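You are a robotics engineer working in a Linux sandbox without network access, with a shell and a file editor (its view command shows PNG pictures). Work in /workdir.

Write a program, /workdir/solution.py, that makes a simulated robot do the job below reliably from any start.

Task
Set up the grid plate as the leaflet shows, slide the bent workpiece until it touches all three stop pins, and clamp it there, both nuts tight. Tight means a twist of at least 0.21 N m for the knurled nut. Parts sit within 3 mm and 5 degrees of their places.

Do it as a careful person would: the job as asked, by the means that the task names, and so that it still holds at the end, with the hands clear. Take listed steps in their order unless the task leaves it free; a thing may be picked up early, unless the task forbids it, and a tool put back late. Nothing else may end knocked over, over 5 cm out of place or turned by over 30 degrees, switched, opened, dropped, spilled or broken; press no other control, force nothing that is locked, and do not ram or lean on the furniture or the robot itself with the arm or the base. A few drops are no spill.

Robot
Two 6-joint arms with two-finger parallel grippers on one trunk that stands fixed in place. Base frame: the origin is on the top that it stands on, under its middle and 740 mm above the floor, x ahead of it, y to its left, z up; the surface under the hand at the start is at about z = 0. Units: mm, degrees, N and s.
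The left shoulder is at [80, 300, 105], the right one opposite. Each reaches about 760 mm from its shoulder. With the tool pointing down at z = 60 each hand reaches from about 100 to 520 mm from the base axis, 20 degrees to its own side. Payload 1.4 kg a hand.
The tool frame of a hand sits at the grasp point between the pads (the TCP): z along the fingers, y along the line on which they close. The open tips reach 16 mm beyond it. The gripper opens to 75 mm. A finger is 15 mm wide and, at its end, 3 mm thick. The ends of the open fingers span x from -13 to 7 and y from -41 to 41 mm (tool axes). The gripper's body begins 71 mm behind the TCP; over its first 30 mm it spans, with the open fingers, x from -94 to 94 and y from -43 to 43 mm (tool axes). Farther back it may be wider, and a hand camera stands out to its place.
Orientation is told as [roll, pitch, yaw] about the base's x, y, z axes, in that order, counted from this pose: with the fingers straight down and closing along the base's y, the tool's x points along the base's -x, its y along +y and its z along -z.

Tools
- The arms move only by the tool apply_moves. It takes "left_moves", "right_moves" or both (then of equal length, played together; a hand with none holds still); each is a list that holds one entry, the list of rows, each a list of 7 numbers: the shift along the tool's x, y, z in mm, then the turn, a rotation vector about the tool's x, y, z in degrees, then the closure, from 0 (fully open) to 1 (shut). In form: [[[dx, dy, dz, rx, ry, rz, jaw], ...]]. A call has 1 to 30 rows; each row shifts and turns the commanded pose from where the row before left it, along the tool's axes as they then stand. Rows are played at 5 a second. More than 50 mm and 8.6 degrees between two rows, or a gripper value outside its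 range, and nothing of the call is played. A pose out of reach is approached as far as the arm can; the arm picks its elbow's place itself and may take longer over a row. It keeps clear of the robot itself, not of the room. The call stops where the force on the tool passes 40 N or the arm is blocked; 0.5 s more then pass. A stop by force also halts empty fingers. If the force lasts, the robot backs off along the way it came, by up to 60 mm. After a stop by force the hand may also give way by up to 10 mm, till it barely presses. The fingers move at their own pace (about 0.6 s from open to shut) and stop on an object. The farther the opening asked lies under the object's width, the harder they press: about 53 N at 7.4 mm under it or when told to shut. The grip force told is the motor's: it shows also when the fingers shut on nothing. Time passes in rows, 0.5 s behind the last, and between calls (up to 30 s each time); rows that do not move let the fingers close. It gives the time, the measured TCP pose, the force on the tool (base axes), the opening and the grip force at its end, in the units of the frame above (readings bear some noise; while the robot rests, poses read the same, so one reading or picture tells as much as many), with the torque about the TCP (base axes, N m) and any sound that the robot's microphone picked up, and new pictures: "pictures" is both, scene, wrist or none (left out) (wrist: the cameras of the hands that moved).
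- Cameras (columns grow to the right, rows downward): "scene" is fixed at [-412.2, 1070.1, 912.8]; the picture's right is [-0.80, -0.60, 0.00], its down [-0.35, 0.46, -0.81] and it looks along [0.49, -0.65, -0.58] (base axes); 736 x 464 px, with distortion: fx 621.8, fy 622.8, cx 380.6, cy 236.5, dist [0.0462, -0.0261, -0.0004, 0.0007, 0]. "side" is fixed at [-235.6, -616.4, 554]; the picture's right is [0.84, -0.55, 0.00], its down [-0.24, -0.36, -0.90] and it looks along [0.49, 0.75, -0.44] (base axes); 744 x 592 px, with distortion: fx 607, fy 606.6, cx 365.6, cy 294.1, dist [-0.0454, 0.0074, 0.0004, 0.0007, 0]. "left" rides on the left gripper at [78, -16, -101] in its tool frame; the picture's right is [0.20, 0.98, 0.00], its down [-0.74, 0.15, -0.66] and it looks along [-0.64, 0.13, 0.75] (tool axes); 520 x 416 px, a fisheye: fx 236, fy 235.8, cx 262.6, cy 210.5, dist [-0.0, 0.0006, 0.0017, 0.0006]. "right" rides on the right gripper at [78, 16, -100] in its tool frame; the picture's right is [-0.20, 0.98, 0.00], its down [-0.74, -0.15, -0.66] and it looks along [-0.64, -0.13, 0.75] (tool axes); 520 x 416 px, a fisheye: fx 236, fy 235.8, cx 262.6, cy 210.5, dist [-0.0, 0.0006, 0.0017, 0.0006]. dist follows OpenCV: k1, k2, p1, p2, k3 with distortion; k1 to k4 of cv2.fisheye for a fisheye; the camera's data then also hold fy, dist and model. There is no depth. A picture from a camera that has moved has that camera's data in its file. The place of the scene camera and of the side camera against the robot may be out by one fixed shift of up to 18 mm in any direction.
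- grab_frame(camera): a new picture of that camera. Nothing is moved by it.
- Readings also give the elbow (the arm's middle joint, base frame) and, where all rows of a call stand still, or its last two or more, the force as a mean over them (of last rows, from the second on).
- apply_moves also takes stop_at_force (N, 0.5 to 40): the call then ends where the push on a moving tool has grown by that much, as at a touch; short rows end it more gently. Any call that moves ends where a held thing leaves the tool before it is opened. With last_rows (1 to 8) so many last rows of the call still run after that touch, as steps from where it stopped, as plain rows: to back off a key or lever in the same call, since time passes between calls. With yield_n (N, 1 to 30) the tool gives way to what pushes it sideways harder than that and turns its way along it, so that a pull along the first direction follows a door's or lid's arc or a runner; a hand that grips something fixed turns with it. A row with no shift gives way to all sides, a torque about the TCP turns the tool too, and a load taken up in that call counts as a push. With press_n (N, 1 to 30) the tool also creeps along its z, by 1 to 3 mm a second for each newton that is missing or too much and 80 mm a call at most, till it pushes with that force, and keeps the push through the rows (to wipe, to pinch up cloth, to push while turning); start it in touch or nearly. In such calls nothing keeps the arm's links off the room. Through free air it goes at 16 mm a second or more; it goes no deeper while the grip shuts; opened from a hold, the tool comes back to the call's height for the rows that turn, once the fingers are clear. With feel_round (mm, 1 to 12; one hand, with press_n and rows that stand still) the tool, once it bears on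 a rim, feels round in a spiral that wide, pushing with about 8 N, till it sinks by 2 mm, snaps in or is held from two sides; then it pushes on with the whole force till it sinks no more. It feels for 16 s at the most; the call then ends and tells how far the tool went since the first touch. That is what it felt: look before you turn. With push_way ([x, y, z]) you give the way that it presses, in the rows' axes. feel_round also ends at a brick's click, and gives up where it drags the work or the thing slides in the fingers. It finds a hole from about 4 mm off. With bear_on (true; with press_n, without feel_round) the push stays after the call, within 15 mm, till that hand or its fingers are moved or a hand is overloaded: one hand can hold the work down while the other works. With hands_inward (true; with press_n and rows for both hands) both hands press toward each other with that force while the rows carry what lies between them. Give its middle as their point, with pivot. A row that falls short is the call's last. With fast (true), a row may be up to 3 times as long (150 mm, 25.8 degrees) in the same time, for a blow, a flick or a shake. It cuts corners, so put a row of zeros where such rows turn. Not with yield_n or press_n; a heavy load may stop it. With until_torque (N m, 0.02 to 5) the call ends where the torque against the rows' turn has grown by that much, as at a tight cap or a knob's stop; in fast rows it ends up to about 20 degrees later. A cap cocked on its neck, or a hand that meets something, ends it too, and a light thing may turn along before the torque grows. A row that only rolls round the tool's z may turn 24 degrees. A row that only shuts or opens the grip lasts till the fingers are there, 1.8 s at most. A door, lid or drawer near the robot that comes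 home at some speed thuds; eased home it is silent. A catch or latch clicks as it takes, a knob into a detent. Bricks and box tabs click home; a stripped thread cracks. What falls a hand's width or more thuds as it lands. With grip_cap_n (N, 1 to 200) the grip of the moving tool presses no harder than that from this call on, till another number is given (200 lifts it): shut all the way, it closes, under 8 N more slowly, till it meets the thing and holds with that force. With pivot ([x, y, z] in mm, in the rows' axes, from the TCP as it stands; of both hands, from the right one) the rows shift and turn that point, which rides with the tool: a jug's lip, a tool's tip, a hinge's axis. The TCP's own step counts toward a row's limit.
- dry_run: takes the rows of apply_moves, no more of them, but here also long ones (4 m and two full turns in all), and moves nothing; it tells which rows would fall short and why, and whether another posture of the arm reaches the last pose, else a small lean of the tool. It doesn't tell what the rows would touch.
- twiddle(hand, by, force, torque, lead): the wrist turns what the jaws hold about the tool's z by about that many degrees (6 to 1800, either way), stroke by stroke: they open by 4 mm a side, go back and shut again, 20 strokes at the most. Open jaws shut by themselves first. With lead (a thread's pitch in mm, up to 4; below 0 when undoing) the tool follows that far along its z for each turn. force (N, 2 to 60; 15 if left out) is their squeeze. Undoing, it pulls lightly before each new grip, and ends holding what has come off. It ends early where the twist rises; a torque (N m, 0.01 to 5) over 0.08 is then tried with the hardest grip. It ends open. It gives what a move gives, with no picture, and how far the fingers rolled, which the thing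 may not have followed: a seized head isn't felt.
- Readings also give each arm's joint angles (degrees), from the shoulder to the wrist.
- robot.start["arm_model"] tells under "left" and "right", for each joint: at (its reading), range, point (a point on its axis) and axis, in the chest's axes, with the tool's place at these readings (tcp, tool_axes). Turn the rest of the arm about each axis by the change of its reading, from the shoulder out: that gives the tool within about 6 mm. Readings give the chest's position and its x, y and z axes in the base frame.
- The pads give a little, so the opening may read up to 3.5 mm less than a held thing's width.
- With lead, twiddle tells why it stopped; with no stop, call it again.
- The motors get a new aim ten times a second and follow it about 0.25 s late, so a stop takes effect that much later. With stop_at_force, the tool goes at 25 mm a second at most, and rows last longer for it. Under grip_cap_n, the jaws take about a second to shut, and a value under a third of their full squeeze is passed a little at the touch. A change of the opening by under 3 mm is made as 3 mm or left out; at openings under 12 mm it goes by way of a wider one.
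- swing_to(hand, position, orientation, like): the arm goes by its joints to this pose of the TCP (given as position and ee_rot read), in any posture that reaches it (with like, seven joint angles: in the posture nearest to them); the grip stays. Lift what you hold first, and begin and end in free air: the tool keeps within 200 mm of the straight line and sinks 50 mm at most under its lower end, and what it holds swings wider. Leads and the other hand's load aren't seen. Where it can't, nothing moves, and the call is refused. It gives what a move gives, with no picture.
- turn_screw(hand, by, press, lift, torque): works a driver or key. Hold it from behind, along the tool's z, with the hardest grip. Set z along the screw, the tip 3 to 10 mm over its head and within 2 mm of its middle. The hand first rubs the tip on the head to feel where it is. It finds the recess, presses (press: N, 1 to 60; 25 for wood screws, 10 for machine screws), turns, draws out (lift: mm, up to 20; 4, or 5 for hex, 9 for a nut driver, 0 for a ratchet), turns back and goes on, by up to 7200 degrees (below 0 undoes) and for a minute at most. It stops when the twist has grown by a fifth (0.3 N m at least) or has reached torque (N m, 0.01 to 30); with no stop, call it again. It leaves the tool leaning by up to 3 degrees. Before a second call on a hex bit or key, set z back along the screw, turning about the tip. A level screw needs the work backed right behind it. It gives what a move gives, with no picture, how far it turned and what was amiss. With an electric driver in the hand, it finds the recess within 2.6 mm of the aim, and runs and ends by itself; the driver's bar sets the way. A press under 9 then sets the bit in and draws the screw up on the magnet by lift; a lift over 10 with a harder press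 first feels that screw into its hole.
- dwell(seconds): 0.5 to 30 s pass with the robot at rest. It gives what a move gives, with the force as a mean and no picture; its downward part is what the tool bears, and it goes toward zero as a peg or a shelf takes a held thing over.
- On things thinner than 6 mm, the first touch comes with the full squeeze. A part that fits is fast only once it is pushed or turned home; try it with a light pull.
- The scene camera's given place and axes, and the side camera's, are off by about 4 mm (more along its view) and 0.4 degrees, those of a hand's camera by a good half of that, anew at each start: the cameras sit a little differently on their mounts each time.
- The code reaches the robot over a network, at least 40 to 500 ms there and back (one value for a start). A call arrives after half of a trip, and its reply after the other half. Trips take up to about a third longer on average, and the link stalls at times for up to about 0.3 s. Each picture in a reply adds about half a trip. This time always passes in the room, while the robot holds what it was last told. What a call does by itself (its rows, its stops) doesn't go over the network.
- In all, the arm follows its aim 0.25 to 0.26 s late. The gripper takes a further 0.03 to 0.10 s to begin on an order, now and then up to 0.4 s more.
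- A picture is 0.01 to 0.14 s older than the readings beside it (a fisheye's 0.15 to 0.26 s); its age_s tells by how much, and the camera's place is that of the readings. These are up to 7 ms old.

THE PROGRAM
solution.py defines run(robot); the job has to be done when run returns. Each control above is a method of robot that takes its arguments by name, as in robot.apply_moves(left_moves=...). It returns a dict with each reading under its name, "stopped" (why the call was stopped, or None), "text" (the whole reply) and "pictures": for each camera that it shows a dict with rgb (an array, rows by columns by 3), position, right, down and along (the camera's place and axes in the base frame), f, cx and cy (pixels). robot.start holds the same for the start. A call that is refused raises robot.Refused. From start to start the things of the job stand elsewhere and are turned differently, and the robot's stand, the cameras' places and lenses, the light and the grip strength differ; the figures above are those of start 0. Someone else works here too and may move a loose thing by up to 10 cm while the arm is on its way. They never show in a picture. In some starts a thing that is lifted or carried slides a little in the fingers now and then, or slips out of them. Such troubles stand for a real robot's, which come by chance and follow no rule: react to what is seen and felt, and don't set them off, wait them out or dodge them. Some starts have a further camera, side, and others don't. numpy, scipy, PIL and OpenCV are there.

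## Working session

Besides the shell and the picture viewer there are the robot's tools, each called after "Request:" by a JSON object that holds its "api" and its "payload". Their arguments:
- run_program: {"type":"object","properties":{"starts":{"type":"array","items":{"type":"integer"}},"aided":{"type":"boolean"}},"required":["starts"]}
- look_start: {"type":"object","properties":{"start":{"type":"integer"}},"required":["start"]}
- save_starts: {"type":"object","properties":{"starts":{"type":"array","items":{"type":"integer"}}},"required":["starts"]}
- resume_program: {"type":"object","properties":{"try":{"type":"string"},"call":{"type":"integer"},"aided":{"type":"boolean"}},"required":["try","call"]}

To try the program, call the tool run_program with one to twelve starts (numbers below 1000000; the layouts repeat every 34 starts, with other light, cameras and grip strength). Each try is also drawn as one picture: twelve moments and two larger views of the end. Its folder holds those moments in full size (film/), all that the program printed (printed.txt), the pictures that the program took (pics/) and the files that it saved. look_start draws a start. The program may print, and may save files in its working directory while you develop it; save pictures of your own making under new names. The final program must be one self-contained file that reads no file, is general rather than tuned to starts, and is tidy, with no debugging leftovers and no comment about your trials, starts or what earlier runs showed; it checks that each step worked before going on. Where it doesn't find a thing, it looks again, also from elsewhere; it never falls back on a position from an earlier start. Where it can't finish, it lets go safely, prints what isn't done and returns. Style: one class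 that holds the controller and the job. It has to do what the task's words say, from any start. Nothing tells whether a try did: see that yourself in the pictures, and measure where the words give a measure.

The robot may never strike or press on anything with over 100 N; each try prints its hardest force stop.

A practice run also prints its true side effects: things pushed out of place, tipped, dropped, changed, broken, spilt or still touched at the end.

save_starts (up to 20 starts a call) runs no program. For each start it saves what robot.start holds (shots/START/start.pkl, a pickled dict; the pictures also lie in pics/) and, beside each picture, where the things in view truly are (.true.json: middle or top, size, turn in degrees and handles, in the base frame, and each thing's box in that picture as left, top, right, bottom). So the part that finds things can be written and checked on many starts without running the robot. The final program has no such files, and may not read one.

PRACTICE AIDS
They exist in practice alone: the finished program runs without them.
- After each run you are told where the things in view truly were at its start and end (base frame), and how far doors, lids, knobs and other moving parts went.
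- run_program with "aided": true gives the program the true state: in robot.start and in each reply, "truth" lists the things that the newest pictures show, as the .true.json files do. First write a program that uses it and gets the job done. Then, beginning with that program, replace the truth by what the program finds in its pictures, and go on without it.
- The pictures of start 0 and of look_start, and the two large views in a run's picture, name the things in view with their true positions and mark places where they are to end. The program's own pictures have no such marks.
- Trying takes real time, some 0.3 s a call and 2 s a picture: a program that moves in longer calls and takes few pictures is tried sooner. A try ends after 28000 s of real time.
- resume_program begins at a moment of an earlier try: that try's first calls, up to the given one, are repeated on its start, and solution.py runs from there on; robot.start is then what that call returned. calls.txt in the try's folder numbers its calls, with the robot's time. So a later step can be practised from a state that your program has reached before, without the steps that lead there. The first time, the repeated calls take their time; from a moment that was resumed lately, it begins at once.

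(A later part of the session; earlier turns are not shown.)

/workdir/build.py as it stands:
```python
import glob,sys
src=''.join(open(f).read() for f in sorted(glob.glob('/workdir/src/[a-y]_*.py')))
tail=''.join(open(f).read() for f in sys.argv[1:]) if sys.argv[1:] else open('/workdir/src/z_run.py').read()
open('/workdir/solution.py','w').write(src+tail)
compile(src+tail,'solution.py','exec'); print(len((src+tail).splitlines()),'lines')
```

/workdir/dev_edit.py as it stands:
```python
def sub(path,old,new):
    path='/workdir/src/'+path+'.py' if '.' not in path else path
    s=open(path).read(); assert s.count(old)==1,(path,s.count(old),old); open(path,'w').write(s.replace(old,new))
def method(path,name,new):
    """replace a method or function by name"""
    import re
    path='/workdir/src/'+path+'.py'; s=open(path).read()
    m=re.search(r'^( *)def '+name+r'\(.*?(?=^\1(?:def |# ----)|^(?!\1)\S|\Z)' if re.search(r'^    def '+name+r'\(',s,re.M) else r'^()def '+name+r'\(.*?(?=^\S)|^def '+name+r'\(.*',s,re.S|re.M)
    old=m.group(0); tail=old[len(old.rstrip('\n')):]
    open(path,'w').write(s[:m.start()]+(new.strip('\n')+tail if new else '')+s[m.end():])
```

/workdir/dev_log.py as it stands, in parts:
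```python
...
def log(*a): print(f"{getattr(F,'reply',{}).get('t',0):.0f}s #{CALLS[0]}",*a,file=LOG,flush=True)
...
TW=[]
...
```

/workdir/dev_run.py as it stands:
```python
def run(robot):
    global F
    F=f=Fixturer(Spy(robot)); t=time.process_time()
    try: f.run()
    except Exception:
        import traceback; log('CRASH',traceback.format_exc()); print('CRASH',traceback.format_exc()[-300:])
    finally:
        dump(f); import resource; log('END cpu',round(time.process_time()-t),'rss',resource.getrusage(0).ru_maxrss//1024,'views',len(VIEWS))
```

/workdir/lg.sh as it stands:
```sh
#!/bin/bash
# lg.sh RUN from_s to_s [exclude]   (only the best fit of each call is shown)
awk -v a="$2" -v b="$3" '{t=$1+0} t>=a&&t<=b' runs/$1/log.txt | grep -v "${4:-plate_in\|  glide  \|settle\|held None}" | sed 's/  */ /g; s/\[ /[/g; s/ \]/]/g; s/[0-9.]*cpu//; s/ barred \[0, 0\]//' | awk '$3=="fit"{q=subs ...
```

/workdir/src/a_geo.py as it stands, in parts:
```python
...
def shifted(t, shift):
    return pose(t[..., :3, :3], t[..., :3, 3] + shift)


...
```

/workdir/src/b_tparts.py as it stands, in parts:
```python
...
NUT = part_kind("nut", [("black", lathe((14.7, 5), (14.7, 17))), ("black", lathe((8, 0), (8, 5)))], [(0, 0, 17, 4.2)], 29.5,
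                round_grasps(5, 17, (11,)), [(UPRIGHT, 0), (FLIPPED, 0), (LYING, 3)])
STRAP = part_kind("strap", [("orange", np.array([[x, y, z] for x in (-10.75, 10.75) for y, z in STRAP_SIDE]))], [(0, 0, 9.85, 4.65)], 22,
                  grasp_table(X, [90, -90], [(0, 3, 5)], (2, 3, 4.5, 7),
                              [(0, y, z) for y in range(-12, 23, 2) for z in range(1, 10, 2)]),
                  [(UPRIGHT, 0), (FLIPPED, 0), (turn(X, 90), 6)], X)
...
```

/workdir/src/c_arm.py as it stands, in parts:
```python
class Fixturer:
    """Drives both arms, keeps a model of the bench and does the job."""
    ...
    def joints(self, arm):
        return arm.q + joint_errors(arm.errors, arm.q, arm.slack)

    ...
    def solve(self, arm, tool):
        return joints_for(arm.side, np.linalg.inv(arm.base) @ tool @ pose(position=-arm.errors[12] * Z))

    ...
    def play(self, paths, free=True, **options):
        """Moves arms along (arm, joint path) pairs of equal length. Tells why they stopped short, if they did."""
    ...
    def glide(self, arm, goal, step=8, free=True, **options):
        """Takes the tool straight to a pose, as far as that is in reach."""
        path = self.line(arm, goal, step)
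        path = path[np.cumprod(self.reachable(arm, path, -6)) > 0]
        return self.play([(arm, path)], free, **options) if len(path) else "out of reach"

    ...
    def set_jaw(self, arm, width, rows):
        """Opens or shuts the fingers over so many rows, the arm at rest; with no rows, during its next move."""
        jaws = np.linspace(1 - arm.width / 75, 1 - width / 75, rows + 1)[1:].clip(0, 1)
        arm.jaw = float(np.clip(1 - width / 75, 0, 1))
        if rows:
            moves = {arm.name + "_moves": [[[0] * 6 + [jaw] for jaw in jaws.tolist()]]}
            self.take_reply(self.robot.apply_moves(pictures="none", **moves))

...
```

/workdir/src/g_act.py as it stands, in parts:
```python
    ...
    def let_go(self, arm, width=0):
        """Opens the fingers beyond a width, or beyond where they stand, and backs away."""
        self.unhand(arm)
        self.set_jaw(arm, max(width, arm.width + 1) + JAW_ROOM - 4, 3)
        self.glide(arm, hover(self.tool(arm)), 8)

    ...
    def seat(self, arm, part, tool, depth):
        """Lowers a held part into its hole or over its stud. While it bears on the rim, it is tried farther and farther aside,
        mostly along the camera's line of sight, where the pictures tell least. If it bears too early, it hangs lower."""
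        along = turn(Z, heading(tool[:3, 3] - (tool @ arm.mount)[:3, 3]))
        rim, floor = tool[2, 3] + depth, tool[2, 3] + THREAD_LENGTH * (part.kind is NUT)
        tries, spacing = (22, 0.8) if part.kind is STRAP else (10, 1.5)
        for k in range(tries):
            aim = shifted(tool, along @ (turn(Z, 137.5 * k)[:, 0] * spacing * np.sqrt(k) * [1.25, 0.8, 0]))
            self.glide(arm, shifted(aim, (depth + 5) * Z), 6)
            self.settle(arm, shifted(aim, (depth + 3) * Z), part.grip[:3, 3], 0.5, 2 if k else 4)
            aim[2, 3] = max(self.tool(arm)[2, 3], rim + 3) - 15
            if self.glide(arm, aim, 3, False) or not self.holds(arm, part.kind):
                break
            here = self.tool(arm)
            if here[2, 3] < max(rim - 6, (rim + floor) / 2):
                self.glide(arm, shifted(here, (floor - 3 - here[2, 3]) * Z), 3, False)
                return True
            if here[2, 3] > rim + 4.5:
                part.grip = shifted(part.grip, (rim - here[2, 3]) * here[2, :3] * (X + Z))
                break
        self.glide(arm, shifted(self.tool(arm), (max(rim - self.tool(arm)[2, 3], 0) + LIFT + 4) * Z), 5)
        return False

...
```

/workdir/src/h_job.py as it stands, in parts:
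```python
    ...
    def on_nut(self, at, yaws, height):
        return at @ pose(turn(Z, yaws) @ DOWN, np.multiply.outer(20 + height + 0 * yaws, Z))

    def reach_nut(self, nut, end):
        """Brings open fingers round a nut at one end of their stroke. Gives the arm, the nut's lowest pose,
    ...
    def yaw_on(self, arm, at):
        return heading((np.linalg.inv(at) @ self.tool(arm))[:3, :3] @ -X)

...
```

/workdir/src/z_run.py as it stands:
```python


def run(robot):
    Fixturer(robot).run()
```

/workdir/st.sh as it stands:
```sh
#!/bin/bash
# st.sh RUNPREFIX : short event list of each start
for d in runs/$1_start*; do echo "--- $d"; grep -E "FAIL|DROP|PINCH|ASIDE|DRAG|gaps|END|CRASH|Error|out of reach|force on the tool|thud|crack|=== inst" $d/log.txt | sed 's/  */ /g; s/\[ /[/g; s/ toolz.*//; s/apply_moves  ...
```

```bash
cd /workdir && cat > tmp/e25.py <<'EOF'
from dev_edit import *
sub('g_act','''                self.glide(arm, shifted(here, (floor - 3 - here[2, 3]) * Z), 3, False)
''','''                self.glide(arm, shifted(here, (floor - push - here[2, 3]) * Z), 3, False)
''')
sub('g_act','''        tries, spacing = (22, 0.8) if part.kind is STRAP else (10, 1.5)
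''','''        tries, spacing, push = (22, 0.8, -2) if part.kind is STRAP else (10, 1.5, 3)
''')
sub('g_act','''If it bears too early, it hangs lower."""''','''If it bears too early, it hangs lower.
        A strap is not pushed home, as its nose would drag the workpiece."""''')
EOF
PYTHONPATH=. python tmp/e25.py
cat > dev_undo.py <<'EOF'
_work=Fixturer.work
def work(f):
    _work(f)
    for nut in [p for p in f.parts if p.home and p.kind is NUT]:
        arm,at,yaws,h=f.reach_nut(nut,-1); f.set_jaw(arm,0,3); yaw=f.yaw_on(arm,at); del TW[:]; ys=[]
        for turned in np.arange(1,13,1.0):
            f.play([(arm,f.solve(arm,f.on_nut(at,np.array([yaw+turned]),h)))],False); ys.append((f.yaw_on(arm,at)-yaw+180)%360-180)
        log('UNDO',nut.home.hole,' '.join(f'{y:.1f}:{a:.1f}/{b:.2f}' for y,(a,b) in zip(ys,TW)))
        f.play([(arm,[f.joints(arm)])],False); f.let_go(arm,NUT.width)
Fixturer.work=work
EOF
python build.py dev_log.py dev_undo.py dev_run.py
```

```text
2216 lines
```

Request:
{"api": "run_program", "payload": {"starts": [143,64,70,103,88,45]}}

```text
start 143: the program ran to its end; ended at 1304 s after 589 calls; force stops 0; side effects: none; picture: runs/037_start143/film.png
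truly, at the start (base frame, mm): rest pad middle [413.0, 243.0, 15.0], turned 163.0 degrees; rest pad middle [58.0, -68.0, 15.0], turned 149.0 degrees; rest pad middle [348.0, 420.0, 15.0], turned 0.0 degrees; stop pin middle [161.0, 112.0, 28.0], turned -40.0 degrees; stop pin middle [431.0, -71.0, 28.0], turned 74.0 degrees; stop pin middle [429.0, 86.0, 28.0], turned 124.0 degrees; bent steel workpiece middle [264.0, -356.0, 17.0], turned 135.0 degrees; spacer sleeve middle [134.0, 58.0, 9.0], turned 165.0 degrees; clamp strap middle [456.0, -389.0, 5.0], turned -12.0 degrees; spacer sleeve middle [145.0, -492.0, 9.0], turned 159.0 degrees; clamp strap middle [-20.0, -212.0, 5.0], turned 59.0 degrees; knurled nut middle [118.0, -149.0, 9.0], turned -124.0 degrees; knurled nut middle [57.0, -458.0, 9.0], turned 180.0 degrees; leaflet middle [590.0, -119.0, 133.0], turned -91.0 degrees; rubber mallet middle [630.0, 370.0, 29.0], turned -82.0 degrees; parts bin middle [590.0, -570.0, 63.0], turned -87.0 degrees
truly, at the end (base frame, mm): rest pad middle [220.0, -70.0, 23.0], turned -21.0 degrees; rest pad middle [260.0, -110.0, 23.0], turned 179.0 degrees; rest pad middle [260.0, -30.0, 23.0], turned -91.0 degrees; stop pin middle [301.0, -110.0, 36.0], turned -84.0 degrees; stop pin middle [260.0, 10.0, 36.0], turned 103.0 degrees; stop pin middle [301.0, -30.0, 36.0], turned 123.0 degrees; bent steel workpiece middle [248.0, -67.0, 54.0], turned -90.0 degrees; spacer sleeve middle [179.0, -30.0, 31.0], turned -61.0 degrees; clamp strap middle [196.0, -109.0, 44.0], turned -90.0 degrees; spacer sleeve middle [180.0, -111.0, 31.0], turned -144.0 degrees; clamp strap middle [197.0, -31.0, 44.0], turned -90.0 degrees; knurled nut middle [180.0, -30.0, 58.0],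 turned 76.0 degrees; knurled nut middle [180.0, -110.0, 58.0], turned -85.0 degrees; parts bin middle [590.0, -570.0, 63.0], turned -87.0 degrees
The workpiece is clamped against its three pins and both nuts are tight.

start 64: the program ran to its end; ended at 1272 s after 756 calls; force stops 0; side effects: none; picture: runs/037_start64/film.png
truly, at the start (base frame, mm): rest pad middle [453.0, 470.0, 15.0], turned 179.0 degrees; rest pad middle [94.0, 424.0, 15.0], turned 107.0 degrees; rest pad middle [157.0, 293.0, 15.0], turned -114.0 degrees; stop pin middle [128.0, 530.0, 28.0], turned -47.0 degrees; stop pin middle [206.0, 474.0, 28.0], turned 147.0 degrees; stop pin middle [481.0, 221.0, 28.0], turned -151.0 degrees; bent steel workpiece middle [385.0, 29.0, 17.0], turned 154.0 degrees; spacer sleeve middle [118.0, 42.0, 9.0], turned -178.0 degrees; clamp strap middle [141.0, 182.0, 5.0], turned 173.0 degrees; spacer sleeve middle [387.0, -115.0, 9.0], turned -57.0 degrees; clamp strap middle [434.0, -220.0, 5.0], turned 105.0 degrees; knurled nut middle [243.0, -63.0, 9.0], turned -8.0 degrees; knurled nut middle [174.0, 18.0, 9.0], turned 172.0 degrees; leaflet middle [611.0, 310.0, 133.0], turned -90.0 degrees; parts bin middle [640.0, -220.0, 63.0], turned -87.0 degrees
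truly, at the end (base frame, mm): rest pad middle [310.0, 240.0, 23.0], turned 148.0 degrees; rest pad middle [270.0, 280.0, 23.0], turned 109.0 degrees; rest pad middle [310.0, 320.0, 23.0], turned -53.0 degrees; stop pin middle [350.0, 240.0, 36.0], turned -138.0 degrees; stop pin middle [351.0, 320.0, 36.0], turned 102.0 degrees; stop pin middle [310.0, 361.0, 36.0], turned -77.0 degrees; bent steel workpiece middle [298.0, 283.0, 54.0], turned -90.0 degrees; spacer sleeve middle [230.0, 320.0, 31.0], turned -133.0 degrees; clamp strap middle [246.0, 320.0, 44.0], turned -90.0 degrees; spacer sleeve middle [230.0, 240.0, 31.0], turned -116.0 degrees; clamp strap middle [247.0, 239.0, 44.0], turned -90.0 degrees; knurled nut middle [230.0, 240.0, 58.0], turned 29.0 degrees; knurled nut middle [230.0, 320.0, 58.0], turned -124.0 degrees
The workpiece is clamped against its three pins and both nuts are tight.

start 70: the program ran to its end; ended at 1508 s after 641 calls; force stops 0; side effects: none; picture: runs/037_start70/film.png
truly, at the start (base frame, mm): rest pad middle [91.0, 30.0, 15.0], turned 2.0 degrees; rest pad middle [279.0, 14.0, 15.0], turned -154.0 degrees; rest pad middle [267.0, 255.0, 15.0], turned -79.0 degrees; stop pin middle [205.0, -184.0, 28.0], turned -173.0 degrees; stop pin middle [474.0, -18.0, 28.0], turned 93.0 degrees; stop pin middle [157.0, -109.0, 28.0], turned 118.0 degrees; bent steel workpiece middle [736.0, -181.0, 17.0], turned 62.0 degrees; spacer sleeve middle [259.0, -308.0, 9.0], turned -112.0 degrees; clamp strap middle [670.0, -333.0, 5.0], turned -66.0 degrees; spacer sleeve middle [422.0, -559.0, 9.0], turned -65.0 degrees; clamp strap middle [553.0, -431.0, 5.0], turned -30.0 degrees; knurled nut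 middle [302.0, -343.0, 9.0], turned -72.0 degrees; knurled nut middle [672.0, -470.0, 9.0], turned 40.0 degrees; rubber mallet middle [325.0, 424.0, 29.0], turned -37.0 degrees; leaflet middle [597.0, 107.0, 133.0], turned -39.0 degrees
truly, at the end (base frame, mm): rest pad middle [346.0, -177.0, 23.0], turned -27.0 degrees; rest pad middle [346.0, -120.0, 23.0], turned -78.0 degrees; rest pad middle [403.0, -177.0, 23.0], turned -123.0 degrees; stop pin middle [376.0, -91.0, 36.0], turned 172.0 degrees; stop pin middle [318.0, -91.0, 36.0], turned 50.0 degrees; stop pin middle [432.0, -148.0, 36.0], turned 74.0 degrees; bent steel workpiece middle [364.0, -155.0, 54.0], turned -45.0 degrees; spacer sleeve middle [290.0, -177.0, 31.0], turned -52.0 degrees; clamp strap middle [301.0, -165.0, 44.0], turned -45.0 degrees; spacer sleeve middle [346.0, -234.0, 31.0], turned -5.0 degrees; clamp strap middle [358.0, -222.0, 44.0], turned -45.0 degrees; knurled nut middle [346.0, -233.0, 58.0], turned -28.0 degrees; knurled nut middle [290.0, -177.0, 58.0], turned 75.0 degrees; rubber mallet middle [325.0, 424.0, 29.0], turned -37.0 degrees
The workpiece is clamped against its three pins and both nuts are tight.

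start 103: the program ran to its end; ended at 1607 s after 970 calls; force stops 0; side effects: none; picture: runs/037_start103/film.png
truly, at the start (base frame, mm): rest pad middle [343.0, 701.0, 15.0], turned -95.0 degrees; rest pad middle [333.0, 452.0, 15.0], turned -34.0 degrees; rest pad middle [123.0, 479.0, 15.0], turned 110.0 degrees; stop pin middle [183.0, 704.0, 28.0], turned -130.0 degrees; stop pin middle [438.0, 615.0, 28.0], turned -137.0 degrees; stop pin middle [152.0, 315.0, 28.0], turned -48.0 degrees; bent steel workpiece middle [487.0, 9.0, 17.0], turned 8.0 degrees; spacer sleeve middle [462.0, 317.0, 9.0], turned -136.0 degrees; clamp strap middle [284.0, -36.0, 5.0], turned -7.0 degrees; spacer sleeve middle [63.0, -78.0, 9.0], turned -88.0 degrees; clamp strap middle [320.0, -200.0, 5.0], turned -161.0 degrees; knurled nut middle [36.0, 102.0, 9.0], turned -74.0 degrees; knurled nut middle [141.0, 236.0, 9.0], turned 104.0 degrees; leaflet middle [605.0, 321.0, 133.0], turned -93.0 degrees; parts bin middle [640.0, -220.0, 63.0], turned -87.0 degrees
truly, at the end (base frame, mm): rest pad middle [310.0, 320.0, 23.0], turned -155.0 degrees; rest pad middle [310.0, 240.0, 23.0], turned -95.0 degrees; rest pad middle [270.0, 280.0, 23.0], turned 16.0 degrees; stop pin middle [351.0, 240.0, 36.0], turned 139.0 degrees; stop pin middle [351.0, 320.0, 36.0], turned 177.0 degrees; stop pin middle [310.0, 360.0, 36.0], turned -92.0 degrees; bent steel workpiece middle [298.0, 282.0, 54.0], turned -90.0 degrees; spacer sleeve middle [230.0, 321.0, 31.0], turned 119.0 degrees; clamp strap middle [246.0, 241.0, 44.0], turned -90.0 degrees; spacer sleeve middle [229.0, 240.0, 31.0], turned 17.0 degrees; clamp strap middle [246.0, 319.0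, 44.0], turned -90.0 degrees; knurled nut middle [230.0, 320.0, 58.0], turned -98.0 degrees; knurled nut middle [230.0, 240.0, 58.0], turned -179.0 degrees
The workpiece is clamped against its three pins and both nuts are tight.

start 88: the program ran to its end; ended at 1460 s after 1023 calls; force stops 0; side effects: none; picture: runs/037_start88/film.png
truly, at the start (base frame, mm): rest pad middle [140.0, 253.0, 15.0], turned -98.0 degrees; rest pad middle [401.0, 533.0, 15.0], turned 76.0 degrees; rest pad middle [135.0, 334.0, 15.0], turned 82.0 degrees; stop pin middle [293.0, 300.0, 8.0], turned -131.0 degrees; stop pin middle [427.0, 183.0, 28.0], turned -161.0 degrees; stop pin middle [217.0, 373.0, 28.0], turned 97.0 degrees; bent steel workpiece middle [400.0, -125.0, 17.0], turned -87.0 degrees; spacer sleeve middle [110.0, 207.0, 9.0], turned -175.0 degrees; clamp strap middle [254.0, -98.0, 5.0], turned 26.0 degrees; spacer sleeve middle [239.0, -254.0, 9.0], turned -53.0 degrees; clamp strap middle [350.0, -242.0, 5.0], turned -137.0 degrees; knurled nut middle [142.0, 57.0, 9.0], turned 53.0 degrees; knurled nut middle [131.0, -231.0, 9.0], turned -51.0 degrees; leaflet middle [605.0, 134.0, 133.0], turned -87.0 degrees; parts bin middle [640.0, -370.0, 63.0], turned -87.0 degrees; rubber mallet middle [680.0, 570.0, 29.0], turned -82.0 degrees
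truly, at the end (base frame, mm): rest pad middle [310.0, 170.0, 23.0], turned -53.0 degrees; rest pad middle [310.0, 90.0, 23.0], turned 1.0 degrees; stop pin middle [310.0, 211.0, 36.0], turned 33.0 degrees; stop pin middle [351.0, 90.0, 36.0], turned -176.0 degrees; stop pin middle [351.0, 170.0, 36.0], turned 34.0 degrees; bent steel workpiece middle [298.0, 133.0, 54.0], turned -90.0 degrees; spacer sleeve middle [230.0, 90.0, 31.0], turned 94.0 degrees; clamp strap middle [246.0, 89.0, 44.0], turned -90.0 degrees; spacer sleeve middle [230.0, 169.0, 31.0], turned 110.0 degrees; clamp strap middle [246.0, 170.0, 44.0], turned -89.0 degrees; knurled nut middle [230.0, 170.0, 58.0], turned 115.0 degrees; knurled nut middle [230.0, 90.0, 58.0], turned -45.0 degrees
The workpiece is clamped against its three pins and both nuts are tight.

start 45: the program ran to its end; ended at 1653 s after 697 calls; force stops 0; side effects: none; picture: runs/037_start45/film.png
truly, at the start (base frame, mm): rest pad middle [41.0, 69.0, 15.0], turned -120.0 degrees; rest pad middle [508.0, -69.0, 15.0], turned -67.0 degrees; rest pad middle [378.0, 40.0, 15.0], turned 33.0 degrees; stop pin middle [158.0, 221.0, 28.0], turned 112.0 degrees; stop pin middle [346.0, 73.0, 28.0], turned 171.0 degrees; stop pin middle [183.0, -118.0, 28.0], turned 138.0 degrees; bent steel workpiece middle [349.0, -401.0, 17.0], turned -69.0 degrees; spacer sleeve middle [604.0, -226.0, 9.0], turned -160.0 degrees; clamp strap middle [664.0, -272.0, 5.0], turned 17.0 degrees; spacer sleeve middle [735.0, -387.0, 9.0], turned 124.0 degrees; clamp strap middle [621.0, -344.0, 5.0], turned 105.0 degrees; knurled nut middle [596.0, -472.0, 9.0], turned 61.0 degrees; knurled nut middle [251.0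, -280.0, 9.0], turned -162.0 degrees; rubber mallet middle [325.0, 424.0, 29.0], turned -37.0 degrees; leaflet middle [593.0, 81.0, 133.0], turned -55.0 degrees
truly, at the end (base frame, mm): rest pad middle [346.0, -177.0, 23.0], turned -76.0 degrees; rest pad middle [403.0, -177.0, 23.0], turned -82.0 degrees; rest pad middle [346.0, -120.0, 23.0], turned 123.0 degrees; stop pin middle [375.0, -92.0, 36.0], turned 52.0 degrees; stop pin middle [432.0, -148.0, 36.0], turned 142.0 degrees; stop pin middle [318.0, -91.0, 36.0], turned 62.0 degrees; bent steel workpiece middle [364.0, -155.0, 54.0], turned -45.0 degrees; spacer sleeve middle [290.0, -177.0, 31.0], turned -130.0 degrees; clamp strap middle [358.0, -222.0, 44.0], turned -44.0 degrees; spacer sleeve middle [346.0, -233.0, 31.0], turned 153.0 degrees; clamp strap middle [302.0, -165.0, 44.0], turned -46.0 degrees; knurled nut middle [346.0, -233.0, 58.0], turned 114.0 degrees; knurled nut middle [290.0, -177.0, 58.0], turned -133.0 degrees; rubber mallet middle [325.0, 424.0, 29.0], turned -37.0 degrees
The workpiece is clamped against its three pins and both nuts are tight.
```

```bash
cd /workdir; N=22 ./st.sh 037 | cut -c1-220; grep -h "UNDO\|twist_tight" runs/037_*/log.txt | cut -c1-220; grep -il "crack" runs/*/log.txt
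```

```text
--- runs/037_start103
[250s pad C3] [358s pad E3] 
393s #167 PUT FAILED D2 grip [-26.5 3. 40.5] 
422s #182 SITS FAILED pad 
431s #188 PINCH pad left cost 1.9 w 39 
469s #201 ASIDE [159.1 499.4 65.9] [524s pad D2] 
527s #291 PINCH pin left cost 4.0 w 14 
575s #307 ASIDE [240. 391.7 97.9] [603s pin B3] [631s pin C4] [660s pin E4] [699s workpiece D3] 
733s #395 gaps 83 [-0.42, -0.61, -0.37] [765s sleeve C1] 
775s #417 INSPECT FAILED sleeve 0.36 [366.6 653.5 9.4] t90 y0 [820s sleeve E1] [902s strap C1] [944s strap E1] 
962s #616 PINCH nut right cost 5.4 w 49 
988s #620 right hand out of reach, approached as far as the arm can: row 5 (row 5: the arm would meet the robo 
990s #620 glide out of reach [1.3 -5. 10.2] F [0.7 -1.7 1.6] w 64.9 [1047s nut C1] 
1118s #766 PUT FAILED None grip [-8.8 -0.7 23.6] [1175s nut E1] 
1179s #800 gaps 123 [-0.44, -0.57, -0.33] 
1552s #926 gaps 130 [-0.36, -0.82, -0.54] 
1607s #970 END cpu 187 rss 535 views 133 
--- runs/037_start143
[182s pad C3] [242s pad E3] [316s pad D2] [356s pin B3] [392s pin C4] [434s pin E4] [468s workpiece D3] 
498s #225 gaps 54 [0.6, -1.29, -0.87] 
504s #227 gaps 55 [0.89, -2.27, -1.79] 
535s #246 gaps 58 [-0.57, -1.24, -0.89] [594s sleeve C1] [634s sleeve E1] 
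669s #326 PINCH strap right cost 4.1 w 29 
698s #335 right hand out of reach, approached as far as the arm can: row 6 (row 6: joint 4 at its end (1 is at 
700s #335 GO FAILED right [-58.2 25.4 16.3 -13.9 4.9 -10. ] [-24.7 12. 10.5 -4.3 3.7 -7.3] 
700s #336 right hand out of reach, approached as far as the arm can: row 1 (row 1: joint 4 at its end (1 is at 
701s #336 glide out of reach [0.1 -0.1 -30. ] F [-3.7 2.3 -2. ] w 21.5 
701s #337 PUT FAILED None grip [9.5 0.4 25.6] 
712s #344 ASIDE [189.8 -465.3 63.1] [742s strap C1] [774s strap E1] [812s nut C1] [852s nut E1] 
855s #425 gaps 90 [-0.49, -1.34, -0.98] 
1248s #549 gaps 97 [-0.53, -1.23, -0.9] 
1304s #589 END cpu 113 rss 496 views 100 
--- runs/037_start45

119s #40 GO FAILED left [-56.6 51.3 -61.3 -8.3 -4.4 -60.9] [41. 4.3 -1.7 -17.6 -0.4 -10.6] [207s pad C3] [242s pad E3] [317s pad D2] [364s pin B3] [461s pin C4] [513s pin E4] [548s workpiece D3] 
581s #263 gaps 53 [-0.7, -0.55, -0.69] [632s sleeve C1] 
652s #294 INSPECT FAILED nut 0.37 [126.5 286.7 14.7] t90 y-60 
737s #323 INSPECT FAILED sleeve 0.30 [399.2 -116.7 31.4] t90 y15 
749s #326 INSPECT FAILED sleeve 0.22 [177.7 328.2 9.4] t90 y165 
760s #329 PINCH sleeve right cost 7.6 w 14 
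789s #344 ASIDE [488.6 -396.9 62. ] [824s sleeve E1] 
830s #363 PINCH strap right cost 4.4 w 24 
858s #378 ASIDE [507.5 -339.6 59.5] [941s strap C1] 
952s #420 PINCH strap right cost 5.9 w 59 
981s #435 ASIDE [518.1 -362. 68.9] [1061s strap E1] [1097s nut C1] [1168s nut E1] 
1173s #533 gaps 118 [-0.76, -0.8, -0.81] 
1587s #657 gaps 125 [-0.83, -0.71, -0.61] 
1653s #697 END cpu 132 rss 498 views 128 
--- runs/037_start64

182s #140 PINCH pad left cost 6.4 w 24 
209s #153 ASIDE [168.9 103. 74.6] [240s pad C3] [271s pad E3] 
275s #290 PINCH pad left cost 3.7 w 24 
324s #304 ASIDE [54.3 520.8 76.1] [351s pad D2] [383s pin B3] [408s pin C4] [446s pin E4] [477s workpiece D3] 
507s #418 gaps 56 [-1.08, -0.72, -0.11] 
526s #426 PINCH sleeve left cost 5.2 w 29 [583s sleeve C1] [629s sleeve E1] [666s strap C1] [745s strap E1] [775s nut C1] [820s nut E1] 
824s #587 gaps 93 [-1.13, -0.68, -0.07] 
1214s #712 gaps 100 [-0.92, -0.74, -0.08] 
1272s #756 END cpu 135 rss 484 views 103 
--- runs/037_start70
[191s pad C3] [259s pad E3] [311s pad D2] [346s pin B3] [378s pin C4] [411s pin E4] 
416s #199 PINCH workpiece None 0.1cpu 
436s #203 DRAG [[0.9 -0.1 -0.5] 
453s #208 PINCH workpiece None 0.1cpu 
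474s #212 DRAG [[0.8 0.1 -0.5] 
492s #217 PINCH workpiece None 0.1cpu 
512s #221 DRAG [[0.8 0.1 -0.6] 
515s #223 PINCH workpiece None 0.1cpu 
533s #227 DRAG [[0.9 0.1 -0.5] 
536s #229 PINCH workpiece None 0.1cpu 
553s #233 DRAG [[0.9 0.1 -0.4] 
555s #235 PINCH workpiece None 0.1cpu 
572s #239 DRAG [[0.9 0.1 -0.5] 
575s #241 PINCH workpiece None 0.1cpu 
592s #245 DRAG [[0.9 0.1 -0.4] 
594s #247 PINCH workpiece None 0.1cpu 
611s #251 DRAG [[0.9 0.1 -0.5] 
614s #253 PINCH workpiece None 0.1cpu 
631s #257 DRAG [[0.9 0.1 -0.5] 
634s #259 PINCH workpiece None 0.1cpu 
650s #263 DRAG [[0.8 0.1 -0.6] 
652s #265 PINCH workpiece None 0.1cpu 

--- runs/037_start88
[193s pad C3] [225s pad E3] 
239s #270 PINCH pad None 5.3cpu 
239s #271 left hand out of reach, approached as far as the arm can: row 23 (row 23: the arm would meet the rob 
294s #272 INSPECT FAILED pad 0.62 [135. 336.9 21.5] t0 y0 
326s #447 PINCH pad None 4.9cpu 
409s #495 PINCH pad left cost 11.3 w 29 
438s #508 ASIDE [174.5 474.7 70.3] [475s pad D2] [550s pin B3] [584s pin C4] [620s pin E4] [662s workpiece D3] 
702s #651 gaps 64 [-0.96, -1.0, -0.7] [752s sleeve C1] 
802s #735 right hand out of reach, approached as far as the arm can: row 2 (row 2: the arm would meet the robo 
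804s #735 glide out of reach [-0.1 -0. -13. ] F [1.3 0.9 -0.5] w 17.8 [823s sleeve E1] [860s strap C1] [890s strap E1] [932s nut C1] [1018s nut E1] 
1022s #864 gaps 92 [-1.19, -1.02, -0.61] 
1399s #982 gaps 99 [-1.05, -0.73, -0.23] 
1460s #1023 END cpu 171 rss 509 views 102 
1343s #851 twist_tight True h 0.0 0.0/-0.05 2.0/0.28 3.1/0.45 3.6/0.56 0.2/-0.04
1529s #905 twist_tight True h 0.0 0.0/-0.16 2.0/0.13 3.1/0.35 3.9/0.36 0.6/-0.11
1546s #921 twist_tight True h 0.0 0.0/-0.20 1.9/0.09 2.7/0.14 3.0/0.23 3.4/0.22 4.2/0.32 0.5/-0.20
1576s #945 UNDO E1 0.2:-1.2/-0.10 0.4:-1.9/-0.27 0.8:-2.4/-0.48 2.2:-2.1/-0.38 3.1:-2.1/-0.35 3.9:-2.3/-0.32 5.0:-2.2/-0.42 6.2:-1.9/-0.20 7.3:-1.9/-0.27 8.4:-1.7/-0.28 9.2:-1.8/-0.24 10.3:-1.8/-0.20
1597s #966 UNDO C1 0.2:-1.2/-0.21 0.4:-2.0/-0.25 1.5:-1.9/-0.24 2.0:-2.4/-0.24 3.2:-2.1/-0.32 4.5:-1.8/-0.27 5.1:-2.3/-0.27 6.2:-2.3/-0.21 7.7:-1.7/-0.23 8.8:-1.6/-0.13 9.8:-1.5/-0.17 11.1:-1.2/-0.15
1050s #479 twist_tight True h 0.0 0.0/-0.09 2.3/0.19 3.0/0.41 3.1/0.38 3.4/0.40 3.4/0.54 3.4/0.48 3.6/0.45 0.3/-0.07
1227s #532 twist_tight True h 0.0 0.0/-0.13 2.0/0.19 3.3/0.36 3.5/0.41 3.6/0.29 0.4/-0.12
1242s #544 twist_tight True h 0.0 0.0/-0.13 2.2/0.15 3.4/0.30 4.2/0.42 0.5/-0.26
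1273s #566 UNDO C1 0.3:-1.0/-0.27 1.1:-1.4/-0.20 1.7:-1.7/-0.27 3.0:-1.4/-0.25 3.9:-1.5/-0.22 4.9:-1.6/-0.21 5.5:-1.9/-0.25 6.4:-2.1/-0.28 6.8:-2.6/-0.38 8.3:-2.2/-0.36 8.9:-2.5/-0.38 9.7:-2.7/-0.53
1295s #585 UNDO E1 0.2:-1.2/-0.17 0.3:-2.1/-0.25 1.4:-2.0/-0.29 1.8:-2.6/-0.31 3.3:-2.1/-0.24 4.0:-2.3/-0.25 4.9:-2.5/-0.24 6.3:-2.1/-0.29 7.4:-1.9/-0.18 8.4:-2.0/-0.17 10.1:-1.3/-0.18 10.7:-1.7/-0.14
1359s #578 twist_tight False h 0.7 0.0/-0.05 1.6/0.27 1.9/0.25 2.0/0.26 0.0/-0.03
1373s #586 twist_tight True h 0.0 0.0/-0.09 2.3/0.24 3.5/0.39 3.8/0.47 0.2/-0.11
1560s #639 twist_tight True h 0.0 0.0/-0.17 2.1/0.16 3.1/0.37 3.5/0.35 3.5/0.38 0.2/-0.11
1580s #652 twist_tight True h 0.0 0.0/-0.21 2.2/0.24 3.0/0.26 3.1/0.34 3.9/0.39 0.2/-0.10
1616s #674 UNDO C1 0.5:-1.0/-0.19 0.8:-1.7/-0.16 1.5:-2.0/-0.27 2.3:-2.2/-0.24 2.9:-2.6/-0.25 3.9:-2.6/-0.32 5.1:-2.5/-0.33 6.0:-2.5/-0.44 6.9:-2.6/-0.35 8.2:-2.2/-0.21 9.6:-2.0/-0.25 10.2:-2.3/-0.18
1644s #693 UNDO E1 0.2:-1.3/-0.24 0.9:-1.7/-0.24 1.5:-2.0/-0.23 2.7:-1.7/-0.24 3.5:-1.9/-0.25 4.6:-1.9/-0.25 6.1:-1.4/-0.17 6.8:-1.7/-0.17 7.7:-1.8/-0.14 8.9:-1.6/-0.17 10.6:-0.9/-0.18 11.2:-1.2/-0.10
1015s #640 twist_tight True h 0.0 0.0/-0.08 2.5/0.20 3.1/0.47 3.3/0.52 3.8/0.57 0.1/0.01
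1193s #693 twist_tight True h 0.0 0.0/-0.18 2.3/0.20 3.6/0.36 0.3/-0.12
1209s #707 twist_tight True h 0.0 0.0/-0.28 2.3/-0.02 3.1/0.36 3.6/0.26 0.1/-0.06
1240s #731 UNDO C1 0.2:-1.3/-0.22 0.7:-1.7/-0.26 1.5:-2.0/-0.43 2.3:-2.1/-0.26 3.4:-1.9/-0.29 4.4:-1.9/-0.28 5.6:-1.8/-0.32 6.4:-2.0/-0.21 7.2:-2.2/-0.32 8.4:-2.0/-0.17 10.3:-1.0/-0.21 11.1:-1.3/-0.17
1261s #752 UNDO E1 0.1:-1.4/-0.09 0.7:-1.7/-0.37 1.3:-2.0/-0.32 2.4:-1.8/-0.35 3.2:-2.0/-0.29 4.6:-1.5/-0.26 5.3:-1.8/-0.27 6.5:-1.7/-0.24 7.6:-1.6/-0.26 8.3:-1.8/-0.20 9.6:-1.6/-0.23 10.9:-1.4/-0.19
1239s #533 twist_tight True h 0.0 0.0/-0.07 2.2/0.25 3.3/0.31 3.3/0.38 3.5/0.43 0.2/-0.13
1431s #585 twist_tight True h 0.0 0.0/-0.18 2.2/0.12 3.5/0.31 4.3/0.57 0.1/-0.32
1445s #596 twist_tight True h 0.0 0.0/-0.21 2.2/0.20 3.6/0.32 0.3/-0.23
1477s #618 UNDO E1 1.1:-0.3/-0.08 1.6:-0.9/-0.21 2.1:-1.4/-0.21 3.1:-1.4/-0.28 3.5:-2.0/-0.34 4.3:-2.2/-0.29 5.1:-2.4/-0.30 6.1:-2.4/-0.35 6.9:-2.5/-0.27 8.1:-2.3/-0.33 9.1:-2.3/-0.31 10.3:-2.1/-0.28
1499s #637 UNDO C1 0.2:-1.3/-0.29 0.5:-2.0/-0.32 1.7:-1.7/-0.33 2.1:-2.3/-0.30 3.1:-2.3/-0.37 4.3:-2.1/-0.32 5.7:-1.6/-0.26 6.4:-1.9/-0.21 7.7:-1.6/-0.25 9.2:-1.1/-0.21 9.8:-1.5/-0.28 10.8:-1.5/-0.20
1200s #912 twist_tight True h 0.0 0.0/-0.16 2.3/-0.04 3.6/0.28 0.4/-0.24
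1377s #966 twist_tight True h 0.0 0.0/-0.12 2.1/0.14 3.0/0.30 3.3/0.31 3.5/0.31 0.2/-0.18
1393s #977 twist_tight True h 0.0 0.0/-0.21 2.3/0.22 3.6/0.30 0.2/-0.09
1424s #999 UNDO C1 0.2:-1.5/-0.18 0.5:-2.2/-0.29 1.3:-2.4/-0.38 2.1:-2.5/-0.44 3.6:-2.0/-0.36 4.2:-2.4/-0.28 5.3:-2.3/-0.29 6.4:-2.1/-0.27 7.7:-1.9/-0.27 8.6:-2.0/-0.33 9.6:-1.9/-0.26 11.0:-1.8/-0.20
1447s #1018 UNDO E1 0.3:-1.0/-0.14 0.7:-1.6/-0.16 1.4:-1.9/-0.27 2.1:-2.2/-0.30 3.5:-1.8/-0.27 4.3:-2.0/-0.26 5.9:-1.4/-0.27 6.3:-1.9/-0.18 7.5:-1.8/-0.19 8.5:-1.8/-0.13 9.2:-2.0/-0.17 10.5:-1.8/-0.18
```

```bash
cd /workdir && W=200 ./lg.sh 037_start70 410 800 | grep -v "settle\|glide" | cut -c1-190 | head -70
```

```text
411s #197 fit v43 pin q=0.88 [-0.1 -0.1 -0.2 0.2 -0.4 -0. 0.] at [429.6 -148.4 44.]
411s #197 offset 43 [0.1 0.1 -0.2 0.4 -0.1 -0.]
411s #197 sits pin
411s #197 === installed pin E4
416s #199 identify [44] workpiece 0.95 [736.7 -180.6 1.5] t0 y62 | workpiece 0.47 [733.3 -179. 1.5] t0 y-118 
416s #199 plan workpiece None 
416s #199 PINCH workpiece None 
436s #203 DRAG [[0.9 -0.1 -0.5]
440s #205 identify [45] workpiece 0.74 [728.4 -178. 1.5] t0 y60 | workpiece 0.26 [737.9 -196.1 1.4] t0 y101 
453s #208 identify [45, 46] workpiece 0.83 [728.2 -178. 1.7] t1 y60 | workpiece 0.49 [728.8 -178.5 1.2] t0 y-120 
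453s #208 plan workpiece None 
453s #208 PINCH workpiece None 
474s #212 DRAG [[0.8 0.1 -0.5]
479s #214 identify [47] workpiece 0.76 [719.5 -178. 1.1] t0 y59 | workpiece 0.54 [734.9 -187.3 1.2] t0 y-120 
492s #217 identify [47, 48] workpiece 0.83 [719.2 -177.9 1.5] t0 y60 | workpiece 0.51 [696.9 -161. 1.4] t0 y-120 
492s #217 plan workpiece None 
492s #217 PINCH workpiece None 
512s #221 DRAG [[0.8 0.1 -0.6]
515s #223 identify [49] workpiece 0.88 [718.5 -178.1 1.5] t1 y60 | workpiece 0.41 [684. -189.8 2.] t1 y-30 
515s #223 plan workpiece None 
515s #223 PINCH workpiece None 
533s #227 DRAG [[0.9 0.1 -0.5]
536s #229 identify [50] workpiece 0.86 [717.8 -178.4 1.6] t1 y60 | workpiece 0.42 [685.2 -189.3 2.2] t1 y-29 
536s #229 plan workpiece None 
536s #229 PINCH workpiece None 
553s #233 DRAG [[0.9 0.1 -0.4]
555s #235 identify [51] workpiece 0.86 [714.1 -179.1 1.5] t1 y60 | workpiece 0.43 [680.8 -187.5 2.] t1 y-29 
555s #235 plan workpiece None 
555s #235 PINCH workpiece None 
572s #239 DRAG [[0.9 0.1 -0.5]
575s #241 identify [52] workpiece 0.89 [716.5 -178.6 1.7] t1 y60 | workpiece 0.44 [685.1 -189.7 2.] t1 y-29 
575s #241 plan workpiece None 
575s #241 PINCH workpiece None 
592s #245 DRAG [[0.9 0.1 -0.4]
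594s #247 identify [53] workpiece 0.86 [714.2 -180.1 1.6] t1 y60 | workpiece 0.44 [680. -185.9 1.4] t0 y-30 
594s #247 plan workpiece None 
594s #247 PINCH workpiece None 
611s #251 DRAG [[0.9 0.1 -0.5]
614s #253 identify [54] workpiece 0.88 [717. -178.2 1.5] t1 y60 | workpiece 0.35 [686.4 -199.1 2.4] t1 y-31 
614s #253 plan workpiece None 
614s #253 PINCH workpiece None 
631s #257 DRAG [[0.9 0.1 -0.5]
634s #259 identify [55] workpiece 0.86 [716.7 -178.1 1.5] t1 y60 | workpiece 0.41 [683.8 -186.9 1.3] t0 y-30 
634s #259 plan workpiece None 
634s #259 PINCH workpiece None 
650s #263 DRAG [[0.8 0.1 -0.6]
652s #265 identify [56] workpiece 0.88 [715.6 -179.3 1.5] t1 y60 | workpiece 0.40 [681.2 -189.8 2.] t1 y-30 
652s #265 plan workpiece None 
652s #265 PINCH workpiece None 
669s #269 DRAG [[0.8 0. -0.6]
672s #271 identify [57] workpiece 0.88 [712.2 -178.3 1.5] t1 y60 | workpiece 0.42 [678.7 -188.3 1.6] t0 y-30 
672s #271 plan workpiece None 
672s #271 PINCH workpiece None 
689s #275 DRAG [[0.9 0.1 -0.5]
692s #277 identify [58] workpiece 0.90 [711.8 -178.5 1.7] t1 y60 | workpiece 0.40 [679.8 -190.8 1.7] t0 y-30 
692s #277 plan workpiece None 
692s #277 PINCH workpiece None 
708s #281 DRAG [[0.8 0. -0.6]
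711s #283 identify [59] workpiece 0.82 [704.6 -178.7 1.5] t1 y59 | workpiece 0.40 [670.6 -186.9 2.1] t1 y-30 
711s #283 plan workpiece right cost 10.7 stop None [704.6 -178.7 0.5] axis [-0. 0. 1.] toolz [0.4 0.7 -0.6] q [5. 61. -44. -54. 40. 41.] skew 0 
714s #285 fit v60 workpiece q=0.88 [-5.5 2.4 -0.1 0. 0. -6.2 0.1] at [699.1 -176.3 1.4]
722s #290 grasp True w 1.6 [15.7 -44. 25.1]
724s #291 plan workpiece held right cost 3.2 stop D3 [362.7 -168.9 37.] axis [0. 0. 1.] toolz [0.6 -0.6 -0.6] q [44. 20. 13. -33. -52. -88.] skew 0 
730s #293 fit v61 workpiece q=0.87 [-1.9 -0.8 -1.3 -0.6 -0.1 0.1 -0.4] at [362.1 -164.9 87.3]
736s #297 put D3 grip [13.9 -44.6 24.3]
740s #300 fit v62 workpiece q=0.86 [1.2 -0.1 1.9 -0.4 -0.3 0. -0.2] at [364.3 -168.1 37.8]
740s #300 offset 62 [1. 0.8 1.9 -0. -0.5 0.]
740s #300 sits workpiece
740s #300 === installed workpiece D3
740s #300 plan workpiece right cost 5.8 stop None [364. -169.1 37.] axis [0. 0. 1.] toolz [0.1 -0.1 -1.] q [23. 24. -1. -24. -7. -67.] skew 0 
```

```bash
cd /workdir && for r in $(ls -d runs/*_start36 runs/*_start2 2>/dev/null); do [ -f $r/log.txt ] && { echo == $r; grep -A1 "DRAG" $r/log.txt | cut -c1-150 | head -12;  grep "identify.*workpiece" $r/log.txt | cut -c1-110 | head -8; }; done; grep -A1 DRAG runs/037_start70/log.txt | head -20; ls runs/037_start70/film; python show.py 037_start70 44f 45f 47f 49f 50f 59f 60f 61f; grep -n "WORKPIECE = " -B3 -A14 src/b_tparts.py
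```

```text
== runs/019_start2
592s #283  identify [59] workpiece 0.78 [ 739.8 -184.4    1.3] t2 y62 | workpiece 0.36 [ 730.9 -177.9    1.2] 
596s #285  identify [60] workpiece 0.81 [ 736.2 -181.3    1.6] t0 y62 | workpiece 0.50 [ 723.4 -172.8    0.7] 
599s #287  identify [61] workpiece 0.69 [ 738.7 -182.7   -0.4] t2 y62 | workpiece 0.32 [ 732.8 -169.9    0.2] 
602s #289  identify [62] workpiece 0.80 [ 736.5 -181.5    1.9] t0 y62 | workpiece 0.59 [ 724.6 -174.7    0.9] 
605s #291  identify [63] workpiece 0.64 [ 737.9 -183.    -0.6] t1 y62 | workpiece 0.31 [ 729.2 -169.3    0.7] 
608s #293  identify [64] workpiece 0.78 [ 738.1 -183.9   -0.3] t2 y62 | workpiece 0.32 [ 733.7 -172.     0.7] 
610s #295  identify [65] workpiece 0.82 [ 735.9 -181.9    1.2] t0 y62 | workpiece 0.58 [ 723.7 -175.1    0.7] 
614s #297  identify [66] workpiece 0.49 [ 736.9 -182.9   -0.5] t1 y62 | workpiece 0.30 [ 737.2 -171.     1. ] 
== runs/020_start2
== runs/022_start2
438s #193 DRAG [[   0.7    0.1   -0.7]
 [ 630.5 -273.4   66.3]] [ 644.3 -224.4    0.2]
--
500s #202 DRAG [[  -0.7   -0.1   -0.6]
 [-223.9 -171.3   55.6]] [-281.5 -180.5    0.3]
389s #180  identify [47] workpiece 0.56 [150.3  69.7  22.6] t11 y-46 | workpiece 0.53 [157.8  65.5  19.9] t17 
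394s #182  identify [47, 48] workpiece 0.44 [220.1  58.2   1.2] t0 y135 | workpiece 0.44 [183.6  60.7   1.3] t
416s #188  identify [50] workpiece 0.89 [ 735.  -182.3    1.2] t0 y62 | workpiece 0.60 [ 723.3 -176.     1.7] 
457s #196  identify [51] workpiece 0.41 [-243.8 -185.6    1.4] t0 y73 | workpiece 0.34 [-246.4 -187.3    1.3] 
462s #198  identify [51, 52] workpiece 0.44 [-245.3 -175.8    1.5] t0 y116 | workpiece 0.44 [-237.2 -181.4    
495s #200  identify [53] workpiece 0.45 [-283.4 -182.6    1.6] t0 y92 | workpiece 0.44 [-266.2 -182.3   23.8] 
500s #202  identify [53, 54] workpiece 0.42 [-281.5 -180.5    1.3] t0 y-46 | workpiece 0.37 [-279.8 -181.9    
506s #204  identify [55] workpiece 0.50 [-279.5 -182.9   17. ] t26 y79 | workpiece 0.48 [-289.7 -178.4    1.7]
== runs/023_start2
== runs/025_start2
== runs/026_start2
396s #184 DRAG [[   0.9    0.1   -0.5]
 [ 681.1 -211.    92.6]] [ 661.5 -194.     0.2]
--
440s #195 DRAG [[   0.9    0.1   -0.4]
 [ 688.6 -202.5   98.1]] [ 653.1 -194.2    0.4]
--
484s #206 DRAG [[   0.9    0.1   -0.4]
 [ 688.6 -203.4  100. ]] [ 653.1 -193.7    0.4]
--
527s #217 DRAG [[   0.9    0.1   -0.4]
 [ 690.6 -201.9  104. ]] [ 653.2 -193.9    0.4]
--
376s #179  identify [44] workpiece 0.95 [ 735.4 -180.9    1.2] t0 y62 | workpiece 0.47 [ 731.3 -179.4    1.8] 
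400s #186  identify [45] workpiece 0.35 [ 668.3 -177.4    3.5] t2 y62 | workpiece 0.27 [ 682.6 -231.9    2.1] 
408s #188  identify [45, 46] workpiece 0.42 [ 708.1 -186.4    3.2] t2 y48 | workpiece 0.32 [ 672.  -165.2    1
419s #190  identify [47] workpiece 0.97 [ 726.9 -181.     1.4] t0 y61 | workpiece 0.41 [ 721.  -180.5    1.3] 
444s #197  identify [48] workpiece 0.33 [ 673.8 -209.6    2.1] t1 y41 | workpiece 0.33 [ 675.7 -234.8    2. ] 
451s #199  identify [48, 49] workpiece 0.36 [ 696.8 -186.     5.8] t6 y61 | workpiece 0.33 [ 649.7 -213.     1
463s #201  identify [50] workpiece 0.96 [ 726.9 -180.4    1.4] t0 y61 | workpiece 0.48 [ 722.4 -179.2    2.4] 
487s #208  identify [51] workpiece 0.38 [ 660.6 -179.7    3. ] t2 y60 | workpiece 0.32 [ 665.1 -165.6    1.9] 
== runs/027_start2
436s #6 DRAG [[   0.6    0.5   -0.7]
 [ 607.9 -244.3   66.3]] [ 661.8 -197.1   -0.7]
--
478s #17 DRAG [[   0.6    0.5   -0.7]
 [ 604.1 -239.4   70.8]] [ 660.6 -193.9    0.2]
440s #8  identify [1] workpiece 0.32 [ 671.7 -183.8    1.2] t1 y62 | workpiece 0.30 [ 702.  -194.8    2. ] t1 
448s #10  identify [1, 2] workpiece 0.39 [ 704.8 -186.4    2.5] t2 y65 | workpiece 0.32 [ 702.  -194.8    2. ]
458s #12  identify [3] workpiece 0.96 [ 734.5 -180.8    1.2] t0 y62 | workpiece 0.57 [ 731.8 -179.6    1.3] t0
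483s #19  identify [4] workpiece 0.34 [ 670.5 -174.9    2. ] t1 y62 2.6cpu
490s #21  identify [4, 5] workpiece 0.36 [ 641.  -186.8    1.2] t0 y64 | workpiece 0.31 [ 703.4 -187.1    3. ]
501s #23  identify [6] workpiece 0.95 [ 731.8 -181.     1.2] t0 y60 | workpiece 0.57 [ 729.1 -179.7    1.3] t0
== runs/028_start2
437s #6 DRAG [[   0.9    0.    -0.5]
 [ 691.2 -217.5   95. ]] [ 679.5 -163.6   -0.7]
--
461s #13 DRAG [[   0.8    0.1   -0.6]
 [ 669.1 -124.8   98.1]] [ 667.7 -138.6    1.4]
441s #8  identify [1] workpiece 0.79 [ 714.2 -176.6    2.4] t2 y56 | workpiece 0.33 [ 696.2 -140.7    0.5] t0 
464s #15  identify [2] workpiece 0.71 [ 686.4 -149.4    1.3] t1 y41 | workpiece 0.39 [ 670.1 -134.     4.5] t3
== runs/030_start36
409s #191 DRAG [[   0.9   -0.1   -0.5]
 [ 705.  -210.    95. ]] [ 704.3 -171.2    0.3]
--
434s #197 DRAG [[   0.8    0.2   -0.6]
 [ 681.1 -193.5   91.6]] [ 695.7 -176.7    2.1]
388s #187  identify [46] workpiece 0.78 [ 732.5 -181.5    1.3] t0 y62 | workpiece 0.55 [ 715.6 -172.6    1.5] 
414s #193  identify [47] workpiece 0.79 [ 725.3 -181.9    3.1] t2 y61 | workpiece 0.54 [ 728.  -180.9    1.2] 
437s #199  identify [48] workpiece 0.95 [ 710.9 -173.7    1.2] t0 y57 | workpiece 0.53 [ 675.5 -181.5    1.7] 
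436s #203 DRAG [[   0.9   -0.1   -0.5]
 [ 704.  -210.9   97.5]] [ 710.7 -165.6    0.5]
--
474s #212 DRAG [[   0.8    0.1   -0.5]
 [ 692.8 -205.6   93.9]] [ 698.6 -172.9    0.7]
--
512s #221 DRAG [[   0.8    0.1   -0.6]
 [ 670.9 -186.8  106. ]] [ 689.7 -183.3    0.5]
--
533s #227 DRAG [[   0.9    0.1   -0.5]
 [ 689.2 -201.2   95.2]] [ 688.5 -178.4    0.5]
--
553s #233 DRAG [[   0.9    0.1   -0.4]
 [ 705.5 -187.6  111.6]] [ 687.8 -178.6    0.6]
--
572s #239 DRAG [[   0.9    0.1   -0.5]
 [ 693.2 -202.2  101.4]] [ 684.1 -179.4    0.5]
--
592s #245 DRAG [[   0.9    0.1   -0.4]
 [ 702.1 -191.9  118.2]] [ 686.5 -178.9    0.7]
00_0s.png
01_47s.png
02_114s.png
03_171s.png
04_240s.png
05_338s.png
06_536s.png
07_744s.png
08_924s.png
09_1082s.png
10_1349s.png
11_1508s.png
81-                  grasp_table(X, [90, -90], [(0, 3, 5)], (2, 3, 4.5, 7),
82-                              [(0, y, z) for y in range(-12, 23, 2) for z in range(1, 10, 2)]),
83-                  [(UPRIGHT, 0), (FLIPPED, 0), (turn(X, 90), 6)], X)
84:WORKPIECE = part_kind("workpiece", [("steel", box((-70, -45, 0), (70, 45, 2))), ("steel", box((-70, 43, 0), (70, 45, 34)))],
85-                      [(-50, 12, 2, 4.5), (50, 12, 2, 4.5)], 2,
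86-                      grasp_table(Y, [0, 180], [(0, 44, 22)], (6, 11), [(x, 44, z) for x in range(-24, 25, 3) for z in range(4, 35, 3)]),
87-                      [(UPRIGHT, 0)], Y)
88-
89-
90-PINCHES = (turn(Z, np.arange(0, 360, 10))[:, None, None] @ turn(X, np.arange(-24, 25, 12))[:, None]
91-           @ turn(Y, np.arange(-62, 41, 6)) @ DOWN).reshape(-1, 3, 3)
92-KINDS = (WORKPIECE, PAD, PIN, STRAP, NUT, SLEEVE)
93-
94-
95-def new_part(kind, at, score):
96-    """A part: its pose, how well it was recognised, its failed grasps, its pose in a hand, that hand's pose
97-    as it took it, and its entry in the fixture."""
98-    return Record(kind=kind, at=at, score=score, tries=0, grip=None, source=None, home=None)
```

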